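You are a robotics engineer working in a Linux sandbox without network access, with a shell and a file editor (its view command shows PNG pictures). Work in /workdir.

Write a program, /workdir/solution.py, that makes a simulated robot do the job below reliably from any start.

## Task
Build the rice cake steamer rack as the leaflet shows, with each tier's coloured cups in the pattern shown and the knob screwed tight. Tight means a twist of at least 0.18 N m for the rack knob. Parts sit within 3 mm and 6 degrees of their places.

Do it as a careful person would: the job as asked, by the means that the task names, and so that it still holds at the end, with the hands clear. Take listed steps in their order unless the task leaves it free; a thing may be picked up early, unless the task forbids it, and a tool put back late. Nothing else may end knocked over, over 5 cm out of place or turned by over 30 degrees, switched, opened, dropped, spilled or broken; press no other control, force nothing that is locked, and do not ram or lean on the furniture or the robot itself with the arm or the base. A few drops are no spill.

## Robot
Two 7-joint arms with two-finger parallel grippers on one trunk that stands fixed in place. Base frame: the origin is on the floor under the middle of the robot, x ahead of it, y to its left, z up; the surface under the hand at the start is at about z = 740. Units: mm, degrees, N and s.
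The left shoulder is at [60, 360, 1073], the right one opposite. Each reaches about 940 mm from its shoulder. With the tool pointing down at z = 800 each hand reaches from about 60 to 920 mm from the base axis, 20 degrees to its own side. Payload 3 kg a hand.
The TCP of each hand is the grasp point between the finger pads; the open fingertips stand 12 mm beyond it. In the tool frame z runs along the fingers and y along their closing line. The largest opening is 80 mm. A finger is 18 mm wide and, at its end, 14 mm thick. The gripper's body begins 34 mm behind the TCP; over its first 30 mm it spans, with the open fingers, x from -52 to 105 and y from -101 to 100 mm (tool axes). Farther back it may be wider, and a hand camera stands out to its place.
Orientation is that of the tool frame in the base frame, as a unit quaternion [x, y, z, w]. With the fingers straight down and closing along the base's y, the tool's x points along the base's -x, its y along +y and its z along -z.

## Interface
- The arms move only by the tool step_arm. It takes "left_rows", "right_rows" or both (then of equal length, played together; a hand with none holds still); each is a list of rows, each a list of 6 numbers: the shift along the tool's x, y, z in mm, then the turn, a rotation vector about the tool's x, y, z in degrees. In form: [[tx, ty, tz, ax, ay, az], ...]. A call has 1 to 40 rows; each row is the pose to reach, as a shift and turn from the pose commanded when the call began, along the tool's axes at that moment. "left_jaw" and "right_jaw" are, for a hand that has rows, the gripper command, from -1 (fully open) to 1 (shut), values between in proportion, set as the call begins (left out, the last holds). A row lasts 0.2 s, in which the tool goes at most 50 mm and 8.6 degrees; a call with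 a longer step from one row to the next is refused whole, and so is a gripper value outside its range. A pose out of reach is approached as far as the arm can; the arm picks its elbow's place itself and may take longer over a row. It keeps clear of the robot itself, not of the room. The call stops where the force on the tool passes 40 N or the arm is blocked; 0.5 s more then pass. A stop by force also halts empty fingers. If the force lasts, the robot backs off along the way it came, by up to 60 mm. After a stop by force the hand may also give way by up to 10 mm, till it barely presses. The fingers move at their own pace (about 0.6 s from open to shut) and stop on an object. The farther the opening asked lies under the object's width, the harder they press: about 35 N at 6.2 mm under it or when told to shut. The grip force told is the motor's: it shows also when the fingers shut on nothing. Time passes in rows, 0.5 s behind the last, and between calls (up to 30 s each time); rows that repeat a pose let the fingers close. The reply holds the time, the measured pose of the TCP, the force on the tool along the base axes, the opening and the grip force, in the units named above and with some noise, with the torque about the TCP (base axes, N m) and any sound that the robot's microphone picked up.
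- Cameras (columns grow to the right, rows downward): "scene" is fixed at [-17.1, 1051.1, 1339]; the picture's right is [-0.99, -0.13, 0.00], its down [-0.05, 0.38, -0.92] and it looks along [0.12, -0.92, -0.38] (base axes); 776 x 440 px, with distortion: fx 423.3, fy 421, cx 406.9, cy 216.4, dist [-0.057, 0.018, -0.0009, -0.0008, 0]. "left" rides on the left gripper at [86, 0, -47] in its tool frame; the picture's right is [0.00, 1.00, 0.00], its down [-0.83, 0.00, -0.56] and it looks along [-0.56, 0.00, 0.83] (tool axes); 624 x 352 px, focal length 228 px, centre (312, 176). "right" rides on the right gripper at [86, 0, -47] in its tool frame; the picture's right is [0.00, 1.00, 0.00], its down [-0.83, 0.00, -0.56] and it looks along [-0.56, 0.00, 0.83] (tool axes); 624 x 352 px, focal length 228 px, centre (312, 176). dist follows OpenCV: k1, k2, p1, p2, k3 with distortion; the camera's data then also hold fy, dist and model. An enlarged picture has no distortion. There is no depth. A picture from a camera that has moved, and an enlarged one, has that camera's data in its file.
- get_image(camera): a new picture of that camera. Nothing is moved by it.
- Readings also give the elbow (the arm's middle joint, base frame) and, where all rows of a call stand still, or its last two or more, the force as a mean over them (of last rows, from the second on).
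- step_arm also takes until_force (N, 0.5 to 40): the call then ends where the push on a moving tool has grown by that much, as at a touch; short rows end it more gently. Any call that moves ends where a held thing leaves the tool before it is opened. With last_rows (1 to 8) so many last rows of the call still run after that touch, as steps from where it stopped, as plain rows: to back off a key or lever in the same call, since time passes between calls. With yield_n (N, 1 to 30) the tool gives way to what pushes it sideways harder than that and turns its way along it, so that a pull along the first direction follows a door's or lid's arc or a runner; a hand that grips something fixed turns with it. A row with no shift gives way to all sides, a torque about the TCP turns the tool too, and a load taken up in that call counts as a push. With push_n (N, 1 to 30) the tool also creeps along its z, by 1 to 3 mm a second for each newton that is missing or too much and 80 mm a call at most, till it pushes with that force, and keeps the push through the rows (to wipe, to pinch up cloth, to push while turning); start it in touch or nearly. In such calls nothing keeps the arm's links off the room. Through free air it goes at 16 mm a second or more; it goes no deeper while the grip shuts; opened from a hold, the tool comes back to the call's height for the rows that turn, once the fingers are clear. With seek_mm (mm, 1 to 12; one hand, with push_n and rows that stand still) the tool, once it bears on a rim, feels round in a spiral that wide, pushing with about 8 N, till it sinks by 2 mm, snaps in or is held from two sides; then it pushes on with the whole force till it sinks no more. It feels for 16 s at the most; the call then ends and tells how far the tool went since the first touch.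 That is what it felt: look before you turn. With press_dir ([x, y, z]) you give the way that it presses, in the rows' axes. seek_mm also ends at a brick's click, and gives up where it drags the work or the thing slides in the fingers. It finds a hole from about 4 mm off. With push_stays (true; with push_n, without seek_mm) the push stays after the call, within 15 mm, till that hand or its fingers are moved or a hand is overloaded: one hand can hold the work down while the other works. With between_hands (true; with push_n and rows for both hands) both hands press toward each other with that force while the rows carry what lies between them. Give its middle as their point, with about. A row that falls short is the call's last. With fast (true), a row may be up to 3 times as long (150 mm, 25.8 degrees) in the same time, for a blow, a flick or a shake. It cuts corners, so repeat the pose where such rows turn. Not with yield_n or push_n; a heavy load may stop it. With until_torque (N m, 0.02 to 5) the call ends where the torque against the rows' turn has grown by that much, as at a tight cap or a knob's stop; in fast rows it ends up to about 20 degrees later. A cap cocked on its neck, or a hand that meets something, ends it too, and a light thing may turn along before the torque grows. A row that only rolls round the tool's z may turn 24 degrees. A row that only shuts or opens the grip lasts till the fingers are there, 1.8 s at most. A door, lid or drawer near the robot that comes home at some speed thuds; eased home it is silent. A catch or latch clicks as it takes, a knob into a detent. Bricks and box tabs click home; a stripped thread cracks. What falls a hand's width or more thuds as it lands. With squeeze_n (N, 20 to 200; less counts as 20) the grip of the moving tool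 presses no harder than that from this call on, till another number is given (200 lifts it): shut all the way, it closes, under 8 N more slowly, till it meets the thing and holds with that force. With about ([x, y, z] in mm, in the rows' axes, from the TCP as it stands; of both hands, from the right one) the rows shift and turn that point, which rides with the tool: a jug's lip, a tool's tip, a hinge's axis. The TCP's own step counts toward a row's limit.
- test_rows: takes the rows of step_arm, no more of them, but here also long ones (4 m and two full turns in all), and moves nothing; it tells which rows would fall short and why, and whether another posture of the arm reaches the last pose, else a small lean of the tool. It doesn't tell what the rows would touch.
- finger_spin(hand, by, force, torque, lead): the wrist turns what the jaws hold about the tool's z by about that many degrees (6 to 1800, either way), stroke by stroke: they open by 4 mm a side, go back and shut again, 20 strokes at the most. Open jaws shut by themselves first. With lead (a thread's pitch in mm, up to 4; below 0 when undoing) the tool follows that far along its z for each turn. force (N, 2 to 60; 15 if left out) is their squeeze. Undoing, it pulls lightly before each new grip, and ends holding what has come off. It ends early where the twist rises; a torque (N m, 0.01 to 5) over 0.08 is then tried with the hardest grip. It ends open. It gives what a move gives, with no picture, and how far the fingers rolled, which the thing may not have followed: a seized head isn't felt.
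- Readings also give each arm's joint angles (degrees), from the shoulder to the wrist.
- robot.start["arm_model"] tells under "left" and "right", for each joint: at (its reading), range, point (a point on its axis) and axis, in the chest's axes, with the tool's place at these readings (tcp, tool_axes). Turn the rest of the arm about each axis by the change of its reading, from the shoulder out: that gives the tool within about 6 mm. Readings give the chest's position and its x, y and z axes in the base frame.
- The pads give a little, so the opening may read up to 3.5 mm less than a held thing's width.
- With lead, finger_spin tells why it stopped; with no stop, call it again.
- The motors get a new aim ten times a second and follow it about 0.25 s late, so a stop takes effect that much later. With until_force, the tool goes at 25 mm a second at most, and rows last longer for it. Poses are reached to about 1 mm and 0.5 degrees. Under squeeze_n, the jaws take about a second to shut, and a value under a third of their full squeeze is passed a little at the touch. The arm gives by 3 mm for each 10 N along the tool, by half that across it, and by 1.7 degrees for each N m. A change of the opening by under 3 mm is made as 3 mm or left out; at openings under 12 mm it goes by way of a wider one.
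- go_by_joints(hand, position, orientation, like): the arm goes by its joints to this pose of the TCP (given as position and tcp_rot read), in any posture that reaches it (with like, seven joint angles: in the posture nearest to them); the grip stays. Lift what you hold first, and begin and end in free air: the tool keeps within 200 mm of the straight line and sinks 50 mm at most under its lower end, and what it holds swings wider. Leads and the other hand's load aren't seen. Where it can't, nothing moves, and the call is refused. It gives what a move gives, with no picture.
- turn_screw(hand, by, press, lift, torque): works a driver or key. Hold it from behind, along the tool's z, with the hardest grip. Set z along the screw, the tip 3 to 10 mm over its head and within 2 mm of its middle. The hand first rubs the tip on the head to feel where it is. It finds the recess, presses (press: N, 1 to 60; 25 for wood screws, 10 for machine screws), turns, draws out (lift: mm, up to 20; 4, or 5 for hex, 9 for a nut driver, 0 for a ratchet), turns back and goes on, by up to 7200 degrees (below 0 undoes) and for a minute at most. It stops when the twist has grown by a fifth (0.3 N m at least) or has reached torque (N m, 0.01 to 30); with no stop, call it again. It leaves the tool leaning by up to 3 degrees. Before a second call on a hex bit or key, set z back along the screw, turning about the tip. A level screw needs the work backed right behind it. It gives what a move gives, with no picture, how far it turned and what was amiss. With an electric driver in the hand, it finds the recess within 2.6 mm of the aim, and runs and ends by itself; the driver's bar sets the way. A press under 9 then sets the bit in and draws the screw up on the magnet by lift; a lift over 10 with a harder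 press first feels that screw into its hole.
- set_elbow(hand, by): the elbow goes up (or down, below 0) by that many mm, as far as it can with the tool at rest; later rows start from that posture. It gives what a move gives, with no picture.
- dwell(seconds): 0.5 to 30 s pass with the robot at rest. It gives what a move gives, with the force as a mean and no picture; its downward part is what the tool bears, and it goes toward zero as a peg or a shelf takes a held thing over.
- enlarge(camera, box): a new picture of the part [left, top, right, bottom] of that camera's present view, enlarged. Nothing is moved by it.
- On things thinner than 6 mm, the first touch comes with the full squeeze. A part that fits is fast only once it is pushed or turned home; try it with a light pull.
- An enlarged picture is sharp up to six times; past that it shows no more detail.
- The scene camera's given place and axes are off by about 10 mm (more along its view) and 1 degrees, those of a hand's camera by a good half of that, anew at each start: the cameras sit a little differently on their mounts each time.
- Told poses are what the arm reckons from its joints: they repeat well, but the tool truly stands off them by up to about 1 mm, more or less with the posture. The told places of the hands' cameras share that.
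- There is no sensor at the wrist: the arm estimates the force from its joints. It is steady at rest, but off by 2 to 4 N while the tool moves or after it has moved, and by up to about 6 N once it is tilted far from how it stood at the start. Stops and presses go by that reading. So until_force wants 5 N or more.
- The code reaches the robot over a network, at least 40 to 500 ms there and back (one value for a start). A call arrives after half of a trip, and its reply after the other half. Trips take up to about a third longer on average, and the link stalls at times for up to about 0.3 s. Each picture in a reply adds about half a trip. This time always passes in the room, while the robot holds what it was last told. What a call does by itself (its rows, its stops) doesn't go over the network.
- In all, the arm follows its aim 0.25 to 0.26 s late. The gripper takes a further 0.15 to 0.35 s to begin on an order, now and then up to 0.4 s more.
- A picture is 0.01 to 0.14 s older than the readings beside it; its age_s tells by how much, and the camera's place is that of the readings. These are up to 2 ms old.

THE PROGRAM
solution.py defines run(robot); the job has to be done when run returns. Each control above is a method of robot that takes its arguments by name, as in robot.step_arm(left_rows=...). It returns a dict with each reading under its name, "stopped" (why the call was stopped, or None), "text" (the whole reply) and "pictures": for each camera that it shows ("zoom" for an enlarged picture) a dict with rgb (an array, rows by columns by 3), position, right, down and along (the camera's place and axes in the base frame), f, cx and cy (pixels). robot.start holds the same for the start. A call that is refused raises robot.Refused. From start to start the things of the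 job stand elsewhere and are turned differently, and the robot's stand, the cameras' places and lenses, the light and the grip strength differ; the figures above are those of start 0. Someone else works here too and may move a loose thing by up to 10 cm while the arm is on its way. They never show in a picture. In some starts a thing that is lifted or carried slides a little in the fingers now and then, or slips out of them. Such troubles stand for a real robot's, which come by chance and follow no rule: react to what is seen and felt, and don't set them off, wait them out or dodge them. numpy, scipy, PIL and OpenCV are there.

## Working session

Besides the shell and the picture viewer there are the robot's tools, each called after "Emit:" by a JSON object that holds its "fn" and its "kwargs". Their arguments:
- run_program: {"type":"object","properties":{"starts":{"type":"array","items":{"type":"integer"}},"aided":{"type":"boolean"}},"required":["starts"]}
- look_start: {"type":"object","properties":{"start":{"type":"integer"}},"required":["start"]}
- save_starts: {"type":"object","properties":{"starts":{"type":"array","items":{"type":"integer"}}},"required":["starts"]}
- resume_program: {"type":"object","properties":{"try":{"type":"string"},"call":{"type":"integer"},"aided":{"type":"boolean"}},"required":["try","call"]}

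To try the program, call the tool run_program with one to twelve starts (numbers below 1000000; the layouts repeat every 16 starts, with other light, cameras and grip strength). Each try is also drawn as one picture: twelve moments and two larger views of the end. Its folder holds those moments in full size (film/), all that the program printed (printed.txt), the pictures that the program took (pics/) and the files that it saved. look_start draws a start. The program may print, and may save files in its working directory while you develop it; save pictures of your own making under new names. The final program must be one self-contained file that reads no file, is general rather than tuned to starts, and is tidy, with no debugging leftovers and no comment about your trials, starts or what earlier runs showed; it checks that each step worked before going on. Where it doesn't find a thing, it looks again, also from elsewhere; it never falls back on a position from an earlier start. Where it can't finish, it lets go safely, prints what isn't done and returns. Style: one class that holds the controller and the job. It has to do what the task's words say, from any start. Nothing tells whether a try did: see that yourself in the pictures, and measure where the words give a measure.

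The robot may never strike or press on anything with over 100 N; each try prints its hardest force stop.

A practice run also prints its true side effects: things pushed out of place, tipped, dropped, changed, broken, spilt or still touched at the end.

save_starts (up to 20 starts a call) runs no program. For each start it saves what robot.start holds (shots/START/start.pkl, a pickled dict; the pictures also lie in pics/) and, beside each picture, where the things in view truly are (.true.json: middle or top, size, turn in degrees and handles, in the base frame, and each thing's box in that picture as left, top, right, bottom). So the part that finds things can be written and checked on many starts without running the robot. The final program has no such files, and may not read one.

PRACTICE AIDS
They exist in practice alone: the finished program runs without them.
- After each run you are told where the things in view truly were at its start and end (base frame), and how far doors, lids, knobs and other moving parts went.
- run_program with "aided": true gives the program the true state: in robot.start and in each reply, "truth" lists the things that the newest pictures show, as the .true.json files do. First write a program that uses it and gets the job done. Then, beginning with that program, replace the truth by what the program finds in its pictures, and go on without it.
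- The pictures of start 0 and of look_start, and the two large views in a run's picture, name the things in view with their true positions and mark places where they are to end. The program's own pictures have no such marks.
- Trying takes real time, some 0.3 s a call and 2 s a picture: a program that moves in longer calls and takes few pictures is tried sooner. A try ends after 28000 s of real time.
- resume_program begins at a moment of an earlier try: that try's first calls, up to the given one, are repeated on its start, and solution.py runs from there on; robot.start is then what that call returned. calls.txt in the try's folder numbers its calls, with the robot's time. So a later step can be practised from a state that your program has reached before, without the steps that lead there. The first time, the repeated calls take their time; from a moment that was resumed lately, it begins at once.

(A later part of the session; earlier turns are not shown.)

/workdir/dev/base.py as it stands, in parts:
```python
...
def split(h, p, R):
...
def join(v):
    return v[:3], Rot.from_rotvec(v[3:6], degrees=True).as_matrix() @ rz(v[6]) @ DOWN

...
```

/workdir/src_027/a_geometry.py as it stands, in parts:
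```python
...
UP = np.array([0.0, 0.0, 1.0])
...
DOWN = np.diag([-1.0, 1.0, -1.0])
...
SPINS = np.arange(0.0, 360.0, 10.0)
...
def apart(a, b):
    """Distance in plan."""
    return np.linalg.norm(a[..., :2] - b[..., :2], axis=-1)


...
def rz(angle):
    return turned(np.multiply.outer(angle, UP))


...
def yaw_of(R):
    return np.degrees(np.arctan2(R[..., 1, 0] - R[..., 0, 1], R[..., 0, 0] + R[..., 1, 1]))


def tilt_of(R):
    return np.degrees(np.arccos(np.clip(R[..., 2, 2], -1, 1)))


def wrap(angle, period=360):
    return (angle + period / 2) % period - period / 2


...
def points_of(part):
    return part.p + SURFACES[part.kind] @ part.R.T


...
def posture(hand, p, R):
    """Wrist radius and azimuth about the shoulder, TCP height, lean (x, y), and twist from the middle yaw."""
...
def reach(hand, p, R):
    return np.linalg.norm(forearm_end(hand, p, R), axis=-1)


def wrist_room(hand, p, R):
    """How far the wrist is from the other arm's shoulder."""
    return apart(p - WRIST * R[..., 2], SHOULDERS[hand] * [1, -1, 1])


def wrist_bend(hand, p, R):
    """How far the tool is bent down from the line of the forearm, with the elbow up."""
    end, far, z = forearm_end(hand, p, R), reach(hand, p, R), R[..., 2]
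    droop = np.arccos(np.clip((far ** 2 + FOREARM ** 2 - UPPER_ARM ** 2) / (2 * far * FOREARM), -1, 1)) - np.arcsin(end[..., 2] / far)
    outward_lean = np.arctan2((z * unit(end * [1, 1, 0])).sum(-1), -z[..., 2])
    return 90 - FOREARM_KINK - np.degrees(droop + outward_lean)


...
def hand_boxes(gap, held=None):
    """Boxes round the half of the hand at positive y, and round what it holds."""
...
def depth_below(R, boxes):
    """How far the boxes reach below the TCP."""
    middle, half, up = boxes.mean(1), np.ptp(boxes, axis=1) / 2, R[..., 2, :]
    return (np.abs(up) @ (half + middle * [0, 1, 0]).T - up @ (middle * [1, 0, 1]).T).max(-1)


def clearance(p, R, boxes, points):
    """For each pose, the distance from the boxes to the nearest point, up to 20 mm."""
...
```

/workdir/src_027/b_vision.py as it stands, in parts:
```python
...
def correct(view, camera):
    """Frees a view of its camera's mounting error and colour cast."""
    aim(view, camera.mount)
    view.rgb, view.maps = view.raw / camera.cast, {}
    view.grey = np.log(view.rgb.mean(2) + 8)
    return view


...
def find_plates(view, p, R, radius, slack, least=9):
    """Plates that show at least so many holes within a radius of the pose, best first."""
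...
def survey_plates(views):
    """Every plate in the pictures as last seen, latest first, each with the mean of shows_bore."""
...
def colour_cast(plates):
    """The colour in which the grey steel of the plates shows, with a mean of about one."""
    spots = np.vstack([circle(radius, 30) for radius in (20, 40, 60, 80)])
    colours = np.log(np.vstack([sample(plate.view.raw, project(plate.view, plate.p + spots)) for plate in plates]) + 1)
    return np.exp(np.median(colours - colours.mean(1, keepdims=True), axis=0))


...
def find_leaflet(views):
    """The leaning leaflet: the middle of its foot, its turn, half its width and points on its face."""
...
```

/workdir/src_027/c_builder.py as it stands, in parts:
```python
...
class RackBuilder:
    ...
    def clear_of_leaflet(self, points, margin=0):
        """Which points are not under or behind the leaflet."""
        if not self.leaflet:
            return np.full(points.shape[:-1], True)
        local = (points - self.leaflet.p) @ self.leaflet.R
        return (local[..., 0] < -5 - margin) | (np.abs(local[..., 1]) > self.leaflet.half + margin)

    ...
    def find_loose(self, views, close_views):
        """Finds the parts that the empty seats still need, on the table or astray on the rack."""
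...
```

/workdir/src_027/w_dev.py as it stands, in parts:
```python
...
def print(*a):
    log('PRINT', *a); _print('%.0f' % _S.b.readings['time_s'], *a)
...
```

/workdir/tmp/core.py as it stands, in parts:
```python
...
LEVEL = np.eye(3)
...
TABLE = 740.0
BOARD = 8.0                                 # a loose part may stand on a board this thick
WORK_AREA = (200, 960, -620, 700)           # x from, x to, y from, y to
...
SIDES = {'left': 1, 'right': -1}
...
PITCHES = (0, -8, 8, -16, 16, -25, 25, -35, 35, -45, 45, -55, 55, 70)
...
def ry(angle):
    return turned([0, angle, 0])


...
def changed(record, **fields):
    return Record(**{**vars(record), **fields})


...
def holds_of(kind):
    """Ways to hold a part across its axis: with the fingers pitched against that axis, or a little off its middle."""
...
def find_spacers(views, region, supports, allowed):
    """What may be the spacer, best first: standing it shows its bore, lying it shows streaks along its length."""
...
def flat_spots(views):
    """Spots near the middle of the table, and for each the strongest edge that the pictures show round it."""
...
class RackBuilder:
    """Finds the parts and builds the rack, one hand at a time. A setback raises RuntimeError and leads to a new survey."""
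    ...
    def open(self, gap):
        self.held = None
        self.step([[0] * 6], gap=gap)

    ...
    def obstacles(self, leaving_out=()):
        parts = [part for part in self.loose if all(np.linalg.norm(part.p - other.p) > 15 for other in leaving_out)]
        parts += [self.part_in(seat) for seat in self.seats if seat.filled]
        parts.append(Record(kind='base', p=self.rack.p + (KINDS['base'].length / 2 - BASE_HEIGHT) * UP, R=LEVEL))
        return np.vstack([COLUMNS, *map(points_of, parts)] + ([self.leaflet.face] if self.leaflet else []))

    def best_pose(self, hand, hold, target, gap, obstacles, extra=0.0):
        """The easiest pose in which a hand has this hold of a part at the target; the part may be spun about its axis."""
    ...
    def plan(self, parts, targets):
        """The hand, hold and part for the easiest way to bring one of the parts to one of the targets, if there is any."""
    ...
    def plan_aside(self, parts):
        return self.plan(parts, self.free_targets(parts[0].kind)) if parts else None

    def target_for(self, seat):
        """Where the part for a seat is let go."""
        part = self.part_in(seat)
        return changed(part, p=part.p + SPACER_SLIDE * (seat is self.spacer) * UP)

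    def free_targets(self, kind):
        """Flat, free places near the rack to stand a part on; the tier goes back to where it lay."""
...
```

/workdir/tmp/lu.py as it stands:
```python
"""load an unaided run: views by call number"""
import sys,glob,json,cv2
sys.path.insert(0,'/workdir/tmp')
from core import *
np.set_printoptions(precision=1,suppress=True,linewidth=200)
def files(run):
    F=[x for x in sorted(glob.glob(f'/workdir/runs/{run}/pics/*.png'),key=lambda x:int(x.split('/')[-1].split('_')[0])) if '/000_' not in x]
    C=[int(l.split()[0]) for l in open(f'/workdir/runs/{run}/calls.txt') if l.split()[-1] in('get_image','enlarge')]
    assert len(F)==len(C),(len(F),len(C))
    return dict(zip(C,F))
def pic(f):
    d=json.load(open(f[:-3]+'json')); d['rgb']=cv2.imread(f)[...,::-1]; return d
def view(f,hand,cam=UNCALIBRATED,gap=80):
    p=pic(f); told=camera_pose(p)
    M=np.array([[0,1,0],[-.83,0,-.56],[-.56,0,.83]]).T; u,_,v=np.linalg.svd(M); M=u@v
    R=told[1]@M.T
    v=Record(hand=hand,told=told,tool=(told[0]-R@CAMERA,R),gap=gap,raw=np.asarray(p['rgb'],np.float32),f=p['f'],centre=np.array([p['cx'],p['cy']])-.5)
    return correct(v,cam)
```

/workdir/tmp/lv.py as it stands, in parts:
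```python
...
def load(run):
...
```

View /workdir/tmp/v.png

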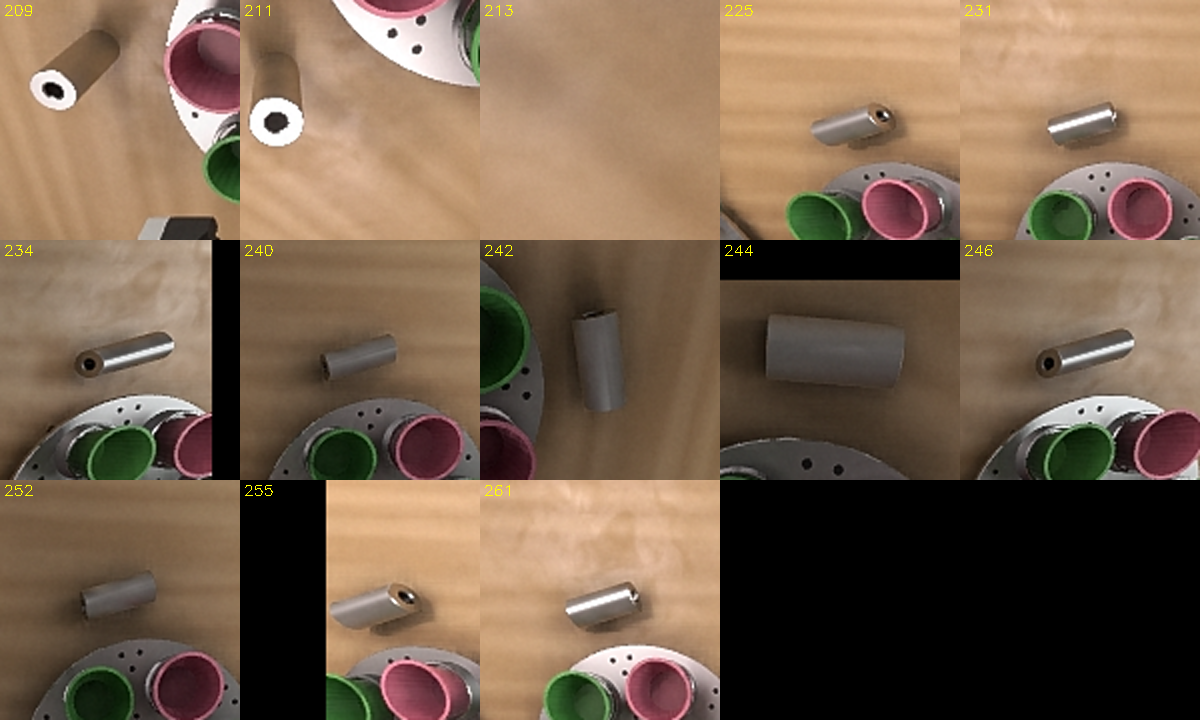

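```bash
cd /workdir && cat > tmp/pl.py <<'E'
import sys,pickle,time; sys.path.insert(0,'/workdir/tmp')
from lu import *
import core
class Fake:
    class Refused(Exception): pass
    def __init__(s): s.start=pickle.load(open(sorted(glob.glob('/workdir/shots/*/start.pkl'))[0],'rb'))
def builder(rack,yaw,loose=()):
    b=core.RackBuilder(Fake()); b.rack=Record(p=np.array([*rack,755.]),yaw=yaw,base_yaw=yaw)
    for s in b.lower: s.filled=True
    b.loose=list(loose); return b
E
python - <<'E'
import sys; sys.path.insert(0,'/workdir/tmp')
from pl import *
F=files('027_start2068')
V=[view(F[c],'left' if 'left' in F[c] else 'right') for c in (225,227,229,231,234,236,238,240)]
tier=Record(kind='tier',colour=None,p=np.array([501,-233,767.]),R=LEVEL)
b=builder((492,1),-81,[tier])
S=find_spacers(V,WORK_AREA,(TABLE,TABLE+BOARD),b.vacant)
for s in S[:4]: print(s.p,s.R[:,2],s.merit,s.quality)
b.spots=flat_spots(V)
sp=S[0]; b.loose.append(sp)
print(b.plan([sp],[b.target_for(b.spacer)]), b.plan_aside([sp]))
obst=b.obstacles([sp])
for hand in SIDES:
  for part in (sp,changed(sp,R=sp.R@ry(180))):
    print(hand,part.R[:,2],[ (pt,round(float(b.best_pose(hand,h,part,37,obst).cost),1)) for pt,h in zip(PITCHES,holds_of('spacer'))])
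  print(' put',[ (pt,round(float(b.best_pose(hand,h,b.target_for(b.spacer),36,obst).cost),1)) for pt,h in zip(PITCHES,holds_of('spacer'))])
  print(' aside',[ (pt,round(float(min(b.best_pose(hand,h,t,36,obst).cost for t in b.free_targets('spacer'))),1)) for pt,h in zip(PITCHES,holds_of('spacer'))])
E
```

```text
[361.9 -26.4 750. ] [-0.2  1.  -0.1] 0.7159421220009802 0.5896229147911072
[ 874.6 -514.5  766.6] [-0.   0.1  1. ] 0.6887918 0.6016689538955688
[ 364.3 -403.4  773.7] [-0. -0.  1.] 0.66093683 0.5949786901473999
[ 697.4 -127.2  774.5] [-0.   0.1  1. ] 0.65100825 0.5927766561508179
namespace(hand='right', hold=namespace(p=array([-11.3,   0. ,  11.1]), R=array([[-0.3,  0. ,  0.9],
       [ 0. ,  1. ,  0. ],
       [-0.9,  0. , -0.3]]), cost=0), part=namespace(kind='spacer', colour=None, p=array([361.9, -26.4, 750. ]), R=array([[-0. , -1. ,  0.2],
       [ 0.1, -0.2, -1. ],
       [ 1. , -0. ,  0.1]]), quality=0.5896229147911072, merit=np.float64(0.7159421220009802)), gap=44, cost=np.float64(41.435748662584466)) namespace(hand='right', hold=namespace(p=array([-11.3,   0. ,  11.1]), R=array([[-0.3,  0. ,  0.9],
       [ 0. ,  1. ,  0. ],
       [-0.9,  0. , -0.3]]), cost=0), part=namespace(kind='spacer', colour=None, p=array([361.9, -26.4, 750. ]), R=array([[-0. , -1. ,  0.2],
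       [ 0.1, -0.2, -1. ],
       [ 1. , -0. ,  0.1]]), quality=0.5896229147911072, merit=np.float64(0.7159421220009802)), gap=44, cost=np.float64(47.64326020106934))
left [-0.2  1.  -0.1] [(0, inf), (-8, inf), (8, inf), (-16, inf), (16, inf), (-25, inf), (25, inf), (-35, inf), (35, inf), (-45, inf), (45, inf), (-55, inf), (55, inf), (70, inf)]
left [ 0.2 -1.   0.1] [(0, inf), (-8, inf), (8, inf), (-16, inf), (16, inf), (-25, inf), (25, inf), (-35, inf), (35, inf), (-45, inf), (45, inf), (-55, inf), (55, inf), (70, inf)]
 put [(0, 0.0), (-8, 0.1), (8, 0.1), (-16, 0.5), (16, 0.5), (-25, 1.3), (25, 1.3), (-35, 2.5), (35, 2.5), (-45, 4.2), (45, 4.2), (-55, 10.0), (55, 6.3), (70, 13.7)]
 aside [(0, 0.0), (-8, 0.1), (8, 0.1), (-16, 0.5), (16, 0.5), (-25, 1.3), (25, 1.3), (-35, 2.8), (35, 2.5), (-45, inf), (45, 4.2), (-55, inf), (55, 6.3), (70, 19.9)]
right [-0.2  1.  -0.1] [(0, inf), (-8, inf), (8, inf), (-16, inf), (16, inf), (-25, inf), (25, inf), (-35, inf), (35, inf), (-45, inf), (45, inf), (-55, inf), (55, inf), (70, inf)]
right [ 0.2 -1.   0.1] [(0, inf), (-8, inf), (8, inf), (-16, inf), (16, inf), (-25, inf), (25, inf), (-35, inf), (35, inf), (-45, inf), (45, inf), (-55, inf), (55, inf), (70, 21.6)]
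 put [(0, 0.0), (-8, 0.1), (8, 0.1), (-16, 0.5), (16, 0.5), (-25, 1.3), (25, 1.3), (-35, 2.5), (35, 2.5), (-45, 4.2), (45, 4.2), (-55, 10.1), (55, 6.3), (70, 13.7)]
 aside [(0, 0.0), (-8, 0.1), (8, 0.1), (-16, 0.5), (16, 0.5), (-25, 1.3), (25, 1.3), (-35, 2.8), (35, 2.5), (-45, inf), (45, 4.2), (-55, inf), (55, 6.3), (70, 19.9)]
```

```bash
cd /workdir && python - <<'E'
import sys; sys.path.insert(0,'/workdir/tmp')
from pl import *
tier=Record(kind='tier',colour=None,p=np.array([501,-233,767.]),R=LEVEL)
b=builder((492,1),-81,[tier])
sp=Record(kind='spacer',colour=None,p=np.array([366,-23,750.8]),R=rz(103)@ry(90))
obst=b.obstacles([sp])
for hand in SIDES:
  for part in (sp,changed(sp,R=sp.R@ry(180))):
    for pt,hold in zip(PITCHES,holds_of('spacer')):
        if abs(pt)<25: continue
        target=part
        R = target.R @ rz(SPINS) @ hold.R.T
        p, boxes = target.p - R @ hold.p, hand_boxes(37)
        reaches = np.array([reach(hand, p + height * UP, R) for height in (0, 60, max(TABLE + 180 - target.p[2], 0))])
        near, far, twist, lean = reaches.min(0), reaches.max(0), np.abs(posture(hand, p, R)[:, 5]), tilt_of(R @ DOWN)
        lowest, bend, across = p[:, 2] - depth_below(R, boxes), wrist_bend(hand, p, R), wrist_room(hand, p, R)
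        floor = min(TABLE + BOARD + 1, points_of(target)[:, 2].min() - 1)
        room=clearance(p,R,boxes,obst)
        k=lean.argmin()
        ks=[k,(k+1)%36,k-1]
        if lowest[k]>floor: print(hand,np.round(part.R[:,2],1),pt,' | '.join(f'near{near[k]:.0f} far{far[k]:.0f} tw{twist[k]:.0f} ln{lean[k]:.0f} bend{bend[k]:.0f} acr{across[k]:.0f} low{lowest[k]-floor:.1f} room{room[k]:.1f}' for k in ks))
E
```

```text
left [-0.2  1.   0. ] -45 near282 far351 tw172 ln45 bend-52 acr564 low2.0 room0.0 | near292 far355 tw171 ln46 bend-45 acr582 low-7.1 room0.0 | near275 far352 tw173 ln46 bend-58 acr547 low-7.1 room0.0
left [-0.2  1.   0. ] -55 near297 far349 tw170 ln35 bend-37 acr543 low2.6 room0.0 | near310 far357 tw170 ln36 bend-29 acr565 low-3.1 room0.0 | near286 far347 tw169 ln36 bend-44 acr523 low-3.1 room0.0
left [-0.2  1.   0. ] 70 near332 far362 tw14 ln20 bend-15 acr509 low4.1 room0.0 | near349 far375 tw12 ln22 bend-6 acr535 low-1.6 room0.0 | near317 far354 tw17 ln22 bend-22 acr484 low-1.6 room0.7
left [ 0.2 -1.  -0. ] -45 near579 far588 tw26 ln45 bend79 acr386 low1.7 room0.0 | near568 far579 tw32 ln46 bend76 acr361 low-7.3 room0.0 | near590 far599 tw19 ln46 bend82 acr412 low-7.3 room0.0
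left [ 0.2 -1.  -0. ] -55 near542 far550 tw25 ln35 bend65 acr394 low2.4 room0.0 | near531 far540 tw31 ln36 bend62 acr365 low-3.3 room0.0 | near556 far563 tw19 ln36 bend69 acr423 low-3.3 room0.0
left [ 0.2 -1.  -0. ] 70 near486 far494 tw157 ln20 bend44 acr413 low3.8 room0.0 | near473 far482 tw152 ln22 bend40 acr381 low-1.9 room0.3 | near502 far509 tw162 ln22 bend50 acr444 low-1.9 room0.0
right [-0.2  1.   0. ] -45 near492 far508 tw4 ln45 bend61 acr350 low2.0 room0.0 | near514 far528 tw3 ln46 bend67 acr367 low-7.1 room0.0 | near471 far491 tw10 ln46 bend55 acr335 low-7.1 room0.0
right [-0.2  1.   0. ] -55 near467 far477 tw2 ln35 bend49 acr373 low2.6 room0.0 | near491 far501 tw4 ln36 bend57 acr391 low-3.1 room0.0 | near443 far458 tw7 ln36 bend42 acr357 low-3.1 room0.0
right [-0.2  1.   0. ] 70 near425 far435 tw178 ln20 bend32 acr415 low4.1 room0.0 | near454 far462 tw173 ln22 bend43 acr434 low-1.6 room0.0 | near400 far412 tw178 ln22 bend22 acr398 low-1.6 room0.7
right [ 0.2 -1.  -0. ] -45 near300 far351 tw149 ln45 bend-21 acr641 low1.7 room0.0 | near279 far338 tw146 ln46 bend-36 acr633 low-7.3 room0.0 | near324 far368 tw153 ln46 bend-6 acr651 low-7.3 room0.0
right [ 0.2 -1.  -0. ] -55 near308 far347 tw153 ln35 bend-15 acr614 low2.4 room0.0 | near283 far332 tw152 ln36 bend-30 acr605 low-3.3 room0.0 | near336 far368 tw155 ln36 bend0 acr626 low-3.3 room0.0
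right [ 0.2 -1.  -0. ] 70 near328 far352 tw20 ln20 bend-5 acr568 low3.8 room0.0 | near298 far333 tw20 ln22 bend-20 acr556 low-1.9 room0.3 | near360 far377 tw20 ln22 bend10 acr582 low-1.9 room0.0
```

```bash
cd /workdir && cat src/w_dev.py src/w_drop.py src/w_d1.py src/w_d2.py; grep -l "slipped" runs/*/printed.txt | while read f; do echo "$f $(grep -o 'the [a-z]* slipped' $f | sort | uniq -c | tr '\n' ' ') $(tail -1 $f | cut -c1-40)"; done
```

```text
# ======== development wrapper (not part of the final program)
import pickle, time, traceback
np.set_printoptions(precision=1, suppress=True, linewidth=220)
_LOG, _VIEWS, _S = [], [], Record(truth=[], calls=0, b=None)
def log(*a):
    _LOG.append('%6.1f #%d ' % (_S.b.readings['time_s'], _S.calls) + ' '.join('%.2f' % x if isinstance(x, (float, np.floating)) else str(x) for x in a))
class Proxy:
    def __init__(s, r): s._r = r; s.start = r.start; s.Refused = r.Refused
    def __getattr__(s, n):
        def f(**k):
            _S.calls += 1
            rep = getattr(s._r, n)(**k)
            if n in ('get_image', 'enlarge'): _S.truth = rep.get('truth') or []
            else:
                extra = [l for l in rep['text'].split('\n') if l and not l.startswith(('left_', 'right_', 'time', 'chest', 'left joints', 'right joints', 'head pan'))]
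                h = _S.b.hand
                if extra or rep['stopped']: log('   reply', h, rep[h + '_position'], rep[h + '_ft_force'], rep[h + '_finger_gap'], str(extra)[:330], (rep['stopped'] or '')[:60])
            return rep
        return f
def tr(kind, p, colour=None):
    c = [t for t in _S.truth if {'base': 'rack base'}.get(kind, kind) in t['name'] and (not colour or colour in t['name']) and 'yaw' in t]
    if not c: return 'T?'
    t = min(c, key=lambda t: np.linalg.norm(np.array(t['centre']) - p))
    return 'err%s T.tilt%d T.yaw%d' % (p - t['centre'], t['tilt'], t['yaw'])
def show(q): return '%s %s %s tilt%.1f q%.2f' % (q.colour or '', q.kind, q.p, tilt_of(q.R), getattr(q, 'quality', -1))
def hook(name, after=None, before=None):
    f = getattr(RackBuilder, name)
    def g(s, *a, **k):
        if before: before(s, *a, **k)
        r = f(s, *a, **k)
        if after: after(s, r, *a, **k)
        return r
    setattr(RackBuilder, name, g)
def _look(s, v, *a, **k):
    v.call = _S.calls
    _VIEWS.append(dict(call=_S.calls, hand=v.hand, told=v.told, tool=v.tool, gap=v.gap, f=v.f, centre=v.centre, truth=_S.truth, held=s.held and vars(s.held).copy(), time=s.readings['time_s']))
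hook('look', _look)
def _survey(s, r):
    log('SURVEY', s.surveys, 'rack', s.rack.p, s.rack.yaw, 'leaflet', s.leaflet and (s.leaflet.p, round(s.leaflet.half)), 'mounts', {h: (c.mount, c.cast.round(2).tolist()) for h, c in s.cameras.items()})
    seen = {(t['name'], tuple(t['centre'])): t for v in _VIEWS[-20:] for t in v['truth'] if 'centre' in t}
    keep, _S.truth = _S.truth, list(seen.values())
    for q in s.loose: log('    ', show(q), 'm%.2f' % q.merit, tr(q.kind, q.p, q.colour))
    _S.truth = keep
hook('survey', _survey)
hook('plan', lambda s, r, parts, t: log('PLAN', len(t), r and (r.hand, show(r.part), 'pitch %.0f' % np.degrees(np.arctan2(r.hold.R[0, 2], -r.hold.R[2, 2])), r.gap, round(r.cost, 1))))
hook('track_rack', lambda s, r, v, rad: log('  track', r, rad, s.rack.p, s.rack.yaw, s.rack.base_yaw, tr('tier', s.top_plate() + 16 * UP) if s.tier.filled else tr('base', s.rack.p + 45 * UP)))
hook('shut', lambda s, r, k: log('  shut', k, s.reading('position'), s.reading('finger_gap'), s.reading('gripper_force')))
hook('measure_hold', lambda s, r, v: log('  hold', s.held.p, s.held.R[:, 2].round(3).tolist(), s.reading('finger_gap'), show(s.carried()), tr(s.held.kind, s.carried().p, s.held.colour)), lambda s, v: log('  hold before', s.held.p, s.held.R[:, 2].round(3).tolist()))
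hook('sits', lambda s, r, v, seat, *a: seat.filled and log('  sits', r, seat.colour, seat.ring, 'off', _S.fit.p - s.part_in(seat).p))
hook('lower_into_ring', lambda s, r, seat, p, R: log('  ring', r, s.pose()[0] - p, 'foot', foot_of(s.carried()) - foot_of(s.part_in(seat)), 'tilt', tilt_of(s.carried().R), s.reading('ft_force'), 'joints', np.round(s.reading('joint angles'))))
hook('lower_onto_rod', lambda s, r, seat, p, R: log('  ROD', seat.kind, r, s.pose()[0] - p, s.reading('ft_force')))
hook('press', lambda s, r, f: log('  press', f, s.reading('position'), s.reading('ft_force'), 'Mz', s.reading('moment')[2]))
hook('roll', lambda s, r, a, st, **k: log('  roll', float(a), 'twist', posture(s.hand, *s.pose())[5], s.reading('ft_force'), 'Mz', s.reading('moment')[2]))
hook('nip_up', lambda s, r, idle: log('  NIP', r, 'idle', idle, 'grip', s.reading('gripper_force'), s.reading('position'), s.reading('ft_force'), ' '.join('%.2f' % (m - idle) for m in _S.mz[1:])), lambda s, idle: setattr(_S, 'mz', []))
_S.mz = []
hook('step', lambda s, r, *a, **k: _S.mz.append(s.reading('moment')[2]))
hook('notice_newcomers', lambda s, r, v, p: r and log('  NEWCOMER', show(s.loose[-1]), tr('cup', s.loose[-1].p, s.loose[-1].colour)))
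hook('travel', lambda s, r, *a, **k: abs(s.reading('joint angles')[2]) > 35 and log('  JOINTS', s.hand, s.pose()[0], np.round(s.reading('joint angles')), s.reading('elbow')))
_refit = refit
def refit(views, part, slack):
    r = _S.fit = _refit(views, part, slack)
    if slack != (1.5, 1.5, 6) and (r.quality > 0.3 or slack not in ((4, 3, 5), (4, .5, .2))): log('    fit', len(views), slack, show(r), tr(r.kind, r.p, r.colour))
    return r
def undo_test(b):
    if not b.tight: return
    b.straddle('knob', b.knob.offset[2] + KINDS['knob'].grip - THREAD / 2, 0)
    b.shut('knob'); b.press(27); out = [b.reading('moment')[2]]
    for a in [-1] * 8 + [-5] * 4:
        b.step([[0, 0, 0, 0, 0, a]] * 3); out.append(b.reading('moment')[2])
    log('UNDO', out); b.press(0); b.open(48); b.rise()
_print = print
def print(*a):
    log('PRINT', *a); _print('%.0f' % _S.b.readings['time_s'], *a)
def run(robot):
    b = _S.b = RackBuilder(Proxy(robot)); t0 = time.time()
    try:
        b.run()
        if 'after_run' in globals(): after_run(b)
    except Exception:
        _print(traceback.format_exc()[-900:]); _LOG.append(traceback.format_exc())
    finally:
        open('dev.txt', 'w').write('\n'.join(_LOG) + '\n')
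        pickle.dump((_VIEWS, {h: c for h, c in b.cameras.items()}), open('views.pkl', 'wb'))
        _print('real %.0f s, %d calls' % (time.time() - t0, _S.calls))


# ======== development only: emulated slips
_follow = RackBuilder.follow
def _plan_drops(b):
    rng = np.random.default_rng(int(abs(b.robot.start['pictures']['left']['rgb'].astype(int).sum())))
    _S.drops = {k: rng.uniform(*r) for k, r in DROPS.items()}; _S.gone = 0
    log('DROPS', _S.drops)
def follow(s, poses, leeway=12, **o):
    if not hasattr(_S, 'drops'): _plan_drops(s)
    key = s.held and (s.held.colour if s.held.colour in _S.drops else s.held.kind)
    if not s.held: _S.gone = 0
    elif key in _S.drops and 'until_force' not in o:
        P = np.array([s.pose()[0]] + [p for p, R in poses]); d = _S.gone + np.cumsum(np.linalg.norm(np.diff(P, axis=0), axis=1))
        over = d > _S.drops[key]
        if over.any() or apart(P[-1], s.rack.p) < 30:
            k = over.argmax() if over.any() else max(len(poses) - 4, 0)
            if k > 1: _follow(s, poses[:k - 1], np.inf)
            kind, s.held = s.held.kind, None; del _S.drops[key]
            _follow(s, poses[max(k - 1, 0):k + 3], np.inf, gap=KINDS[kind].open)
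            s.step([[0] * 6] * 3, gap=0)
            raise RuntimeError('DEV DROP %s at %s' % (kind, s.pose()[0]))
        _S.gone = d[-1]
    return _follow(s, poses, leeway, **o)
RackBuilder.follow = follow
SETBACKS = 12
DROPS = {'spacer': (110, 230), 'tier': (170, 290)}
def _stop(s, r):
    if s.tier.filled: raise KeyboardInterrupt
hook('inspect', _stop)
_run = run
def run(robot):
    try: _run(robot)
    except KeyboardInterrupt: _print('tier is on')
# drop the spacer over the tier or the rack, with the hand at rest
def follow(s, poses, leeway=12, **o):
    if s.held and s.held.kind == 'spacer' and not hasattr(_S, 'done') and s.pose()[0][2] > 860:
        _S.done = 1
        rng = np.random.default_rng(int(abs(s.robot.start['pictures']['left']['rgb'].astype(int).sum())))
        T = [q for q in s.loose if q.kind == 'tier'][0]
        c = s.rack.p if rng.random() < 0.65 else T.p
        aim_at = c + rng.uniform(35, 95) * rz(heading(s.pose()[0] - c) + rng.uniform(-50, 50))[:, 0]
        p, R = s.pose(); q = p + (aim_at - s.carried().p) * [1, 1, 0]
        s.attempt(lambda: s.travel(q, R)); s.open(44); s.step([[0] * 6] * 3, gap=0)
        raise RuntimeError('DEV DROP spacer at %s over %s' % (aim_at - c, 'rack' if c is s.rack.p else 'tier'))
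    return _follow(s, poses, leeway, **o)
_follow = RackBuilder.follow
RackBuilder.follow = follow
SETBACKS_IN_A_ROW = 5
def _stop(s, r):
    if s.spacer.filled: raise KeyboardInterrupt
hook('inspect', _stop)
_run = run
def run(robot):
    try: _run(robot)
    except KeyboardInterrupt: _print('spacer is on')
runs/012_start37/printed.txt       1 the spacer slipped  real 2076 s, 590 calls
runs/016_start38/printed.txt       1 the spacer slipped  real 817 s, 350 calls
runs/020_start51/printed.txt       1 the spacer slipped  real 1459 s, 560 calls
runs/022_start391/printed.txt       1 the tier slipped  real 1644 s, 625 calls
runs/023_start1127/printed.txt       1 the tier slipped  The rack is built.
runs/023_start1144/printed.txt       1 the tier slipped  Not done: lower cups, tier, upper cups, 
runs/024_start1144/printed.txt       1 the spacer slipped  tier is on
runs/027_start2068/printed.txt       1 the spacer slipped  Not done: spacer, tier, upper cups, knob
```

```bash
cd /workdir && cat > tmp/mkscenes.py <<'E'
import sys; sys.path.insert(0,'/workdir/tmp')
from pl import *
out={}
for run in sorted(glob.glob('/workdir/runs/027_*')):
    run=run.split('/')[-1]
    F=files(run); cs=sorted(F)[:8]
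    V=[view(F[c],'left' if 'left' in F[c] else 'right') for c in cs]
    pl=sorted(survey_plates(V),key=lambda p:p.bore)
    cast={h:colour_cast([p for v in V if v.hand==h for p in find_plates(v, np.r_[v.eye[:2], TABLE + 13], LEVEL, 380, (8, 4), 12)] or pl) for h in SIDES}
    V=[correct(v,Record(mount=np.zeros(6),cast=cast[v.hand].astype(np.float32))) for v in V]
    b=builder(pl[0].p[:2],-90+wrap(yaw_of(pl[0].R)+90,60)); b.leaflet=find_leaflet(V); b.spots=flat_spots(V); b.find_loose(V,[])
    out[run]=(b.rack,b.leaflet,b.spots,b.loose)
    print(run,b.rack.p,len(b.loose),[q.p for q in b.loose if q.kind=='spacer'],flush=True)
pickle.dump(out,open('/workdir/tmp/scenes.pkl','wb'))
E
python tmp/mkscenes.py
cat > tmp/cov.py <<'E'
import sys; sys.path.insert(0,'/workdir/tmp')
from pl import *
S=pickle.load(open('/workdir/tmp/scenes.pkl','rb'))
rng=np.random.default_rng(1); res=[]
for run,(rack,leaf,spots,loose) in S.items():
    b=builder(rack.p[:2],rack.yaw); b.leaflet,b.spots=leaf,spots
    base=[q for q in loose if q.kind!='spacer']; s0=[q for q in loose if q.kind=='spacer'][0]
    n=0
    while n<14:
        c=s0.p+(rack.p-s0.p)*rng.uniform(0,.6)+rng.normal(0,55,3)
        sp=Record(kind='spacer',colour=None,p=np.r_[c[:2],750.85],R=rz(rng.uniform(0,360))@ry(90))
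        b.loose=base
        if not b.clear_of_leaflet(sp.p,20) or c[0]<215: continue
        if cKDTree(b.obstacles()).query(points_of(sp))[0].min()<4 or apart(sp.p,rack.p)<105 or any(apart(sp.p,q.p)<(105 if q.kind=='tier' else 28) for q in base): continue
        n+=1; b.loose=base+[sp]; b.hand='left'
        d=b.plan([sp],[b.target_for(b.spacer)]); a=d or b.plan_aside([sp])
        res.append((run,sp,'direct' if d else 'aside' if a else 'none',a and a.cost))
    print(run,[(r[2][0],r[3] and round(r[3])) for r in res[-14:]],flush=True)
pickle.dump(res,open('/workdir/tmp/cov.pkl','wb'))
from collections import Counter; print(Counter(r[2] for r in res))
E
time python tmp/cov.py
```

```text
027_start2000 [ 574.1 -167.1  755. ] 7 [array([ 404.8, -230.5,  766.6])]
027_start2017 [556.2 -73.4 755. ] 10 [array([ 355.3, -173.9,  750.2]), array([ 959.8, -591.1,  758.7])]
027_start2034 [572.1 -98.6 755. ] 6 [array([ 433.2, -453.7,  775.4])]
027_start2051 [579.8 -73.  755. ] 7 [array([ 391.5, -186.3,  765.2])]
027_start2068 [489.   -3.3 755. ] 11 [array([356.9,  20.9, 772.8]), array([ 928. , -578.5,  758.9]), array([ 875.9, -515.8,  766.1])]
027_start2085 [587.7  30.1 755. ] 9 [array([ 453.7, -112.2,  765.6])]
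027_start2102 [561.6  57.  755. ] 9 [array([374.9, -67.7, 750.8])]
027_start2119 [475.6  78.5 755. ] 9 [array([ 270.7, -286.8,  776.1])]
027_start2136 [606.8  47.7 755. ] 10 [array([400.3, 141.6, 765.5]), array([ 956.2, -440.4,  758.1])]
027_start2153 [ 582.6 -161.   755. ] 8 [array([ 704.4, -235.2,  763.2])]
027_start2170 [585.1  49.  755. ] 9 [array([382.9, -40. , 764.2])]
027_start2187 [519.   72.1 755. ] 9 [array([ 305. , -143.4,  774.9])]
027_start2000 [('d', 21), ('n', None), ('d', 21), ('d', 20), ('n', None), ('d', 20), ('n', None), ('d', 21), ('n', None), ('n', None), ('d', 20), ('d', 21), ('d', 23), ('d', 21)]
027_start2017 [('d', 21), ('n', None), ('d', 20), ('d', 22), ('d', 19), ('d', 18), ('d', 17), ('d', 22), ('d', 18), ('d', 21), ('d', 20), ('d', 24), ('d', 21), ('d', 19)]
027_start2034 [('d', 22), ('d', 21), ('n', None), ('n', None), ('d', 21), ('n', None), ('d', 25), ('d', 27), ('d', 31), ('d', 23), ('n', None), ('d', 20), ('d', 23), ('d', 23)]
027_start2051 [('d', 21), ('d', 20), ('d', 17), ('d', 18), ('d', 20), ('d', 21), ('d', 25), ('d', 23), ('d', 21), ('d', 19), ('d', 21), ('d', 20), ('d', 25), ('d', 19)]
027_start2068 [('d', 20), ('d', 17), ('d', 19), ('d', 26), ('d', 26), ('d', 21), ('n', None), ('d', 21), ('d', 23), ('d', 20), ('d', 21), ('n', None), ('n', None), ('d', 20)]
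027_start2085 [('d', 21), ('n', None), ('d', 20), ('d', 27), ('d', 27), ('d', 18), ('d', 31), ('d', 20), ('d', 22), ('d', 19), ('d', 20), ('d', 19), ('d', 20), ('d', 17)]
027_start2102 [('d', 17), ('d', 18), ('n', None), ('d', 18), ('d', 30), ('d', 18), ('d', 18), ('d', 22), ('d', 21), ('d', 17), ('d', 20), ('d', 20), ('d', 19), ('d', 18)]
027_start2119 [('n', None), ('d', 25), ('n', None), ('n', None), ('n', None), ('n', None), ('d', 29), ('d', 28), ('d', 18), ('n', None), ('n', None), ('d', 28), ('n', None), ('n', None)]
027_start2136 [('d', 21), ('d', 30), ('d', 22), ('d', 28), ('d', 18), ('d', 17), ('d', 21), ('n', None), ('d', 17), ('d', 23), ('d', 17), ('d', 20), ('n', None), ('d', 21)]
027_start2153 [('d', 28), ('n', None), ('n', None), ('n', None), ('n', None), ('d', 29), ('n', None), ('n', None), ('n', None), ('n', None), ('n', None), ('n', None), ('n', None), ('n', None)]
027_start2170 [('d', 17), ('d', 17), ('d', 18), ('d', 17), ('d', 21), ('d', 17), ('d', 23), ('d', 22), ('d', 17), ('d', 31), ('d', 18), ('d', 17), ('d', 17), ('d', 17)]
027_start2187 [('d', 22), ('d', 21), ('d', 20), ('d', 17), ('n', None), ('d', 17), ('d', 18), ('d', 21), ('d', 21), ('d', 19), ('d', 19), ('d', 26), ('d', 21), ('d', 20)]
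Counter({'direct': 129, 'none': 39})
real	0m58.280s
user	0m57.281s
sys	0m1.172s
```

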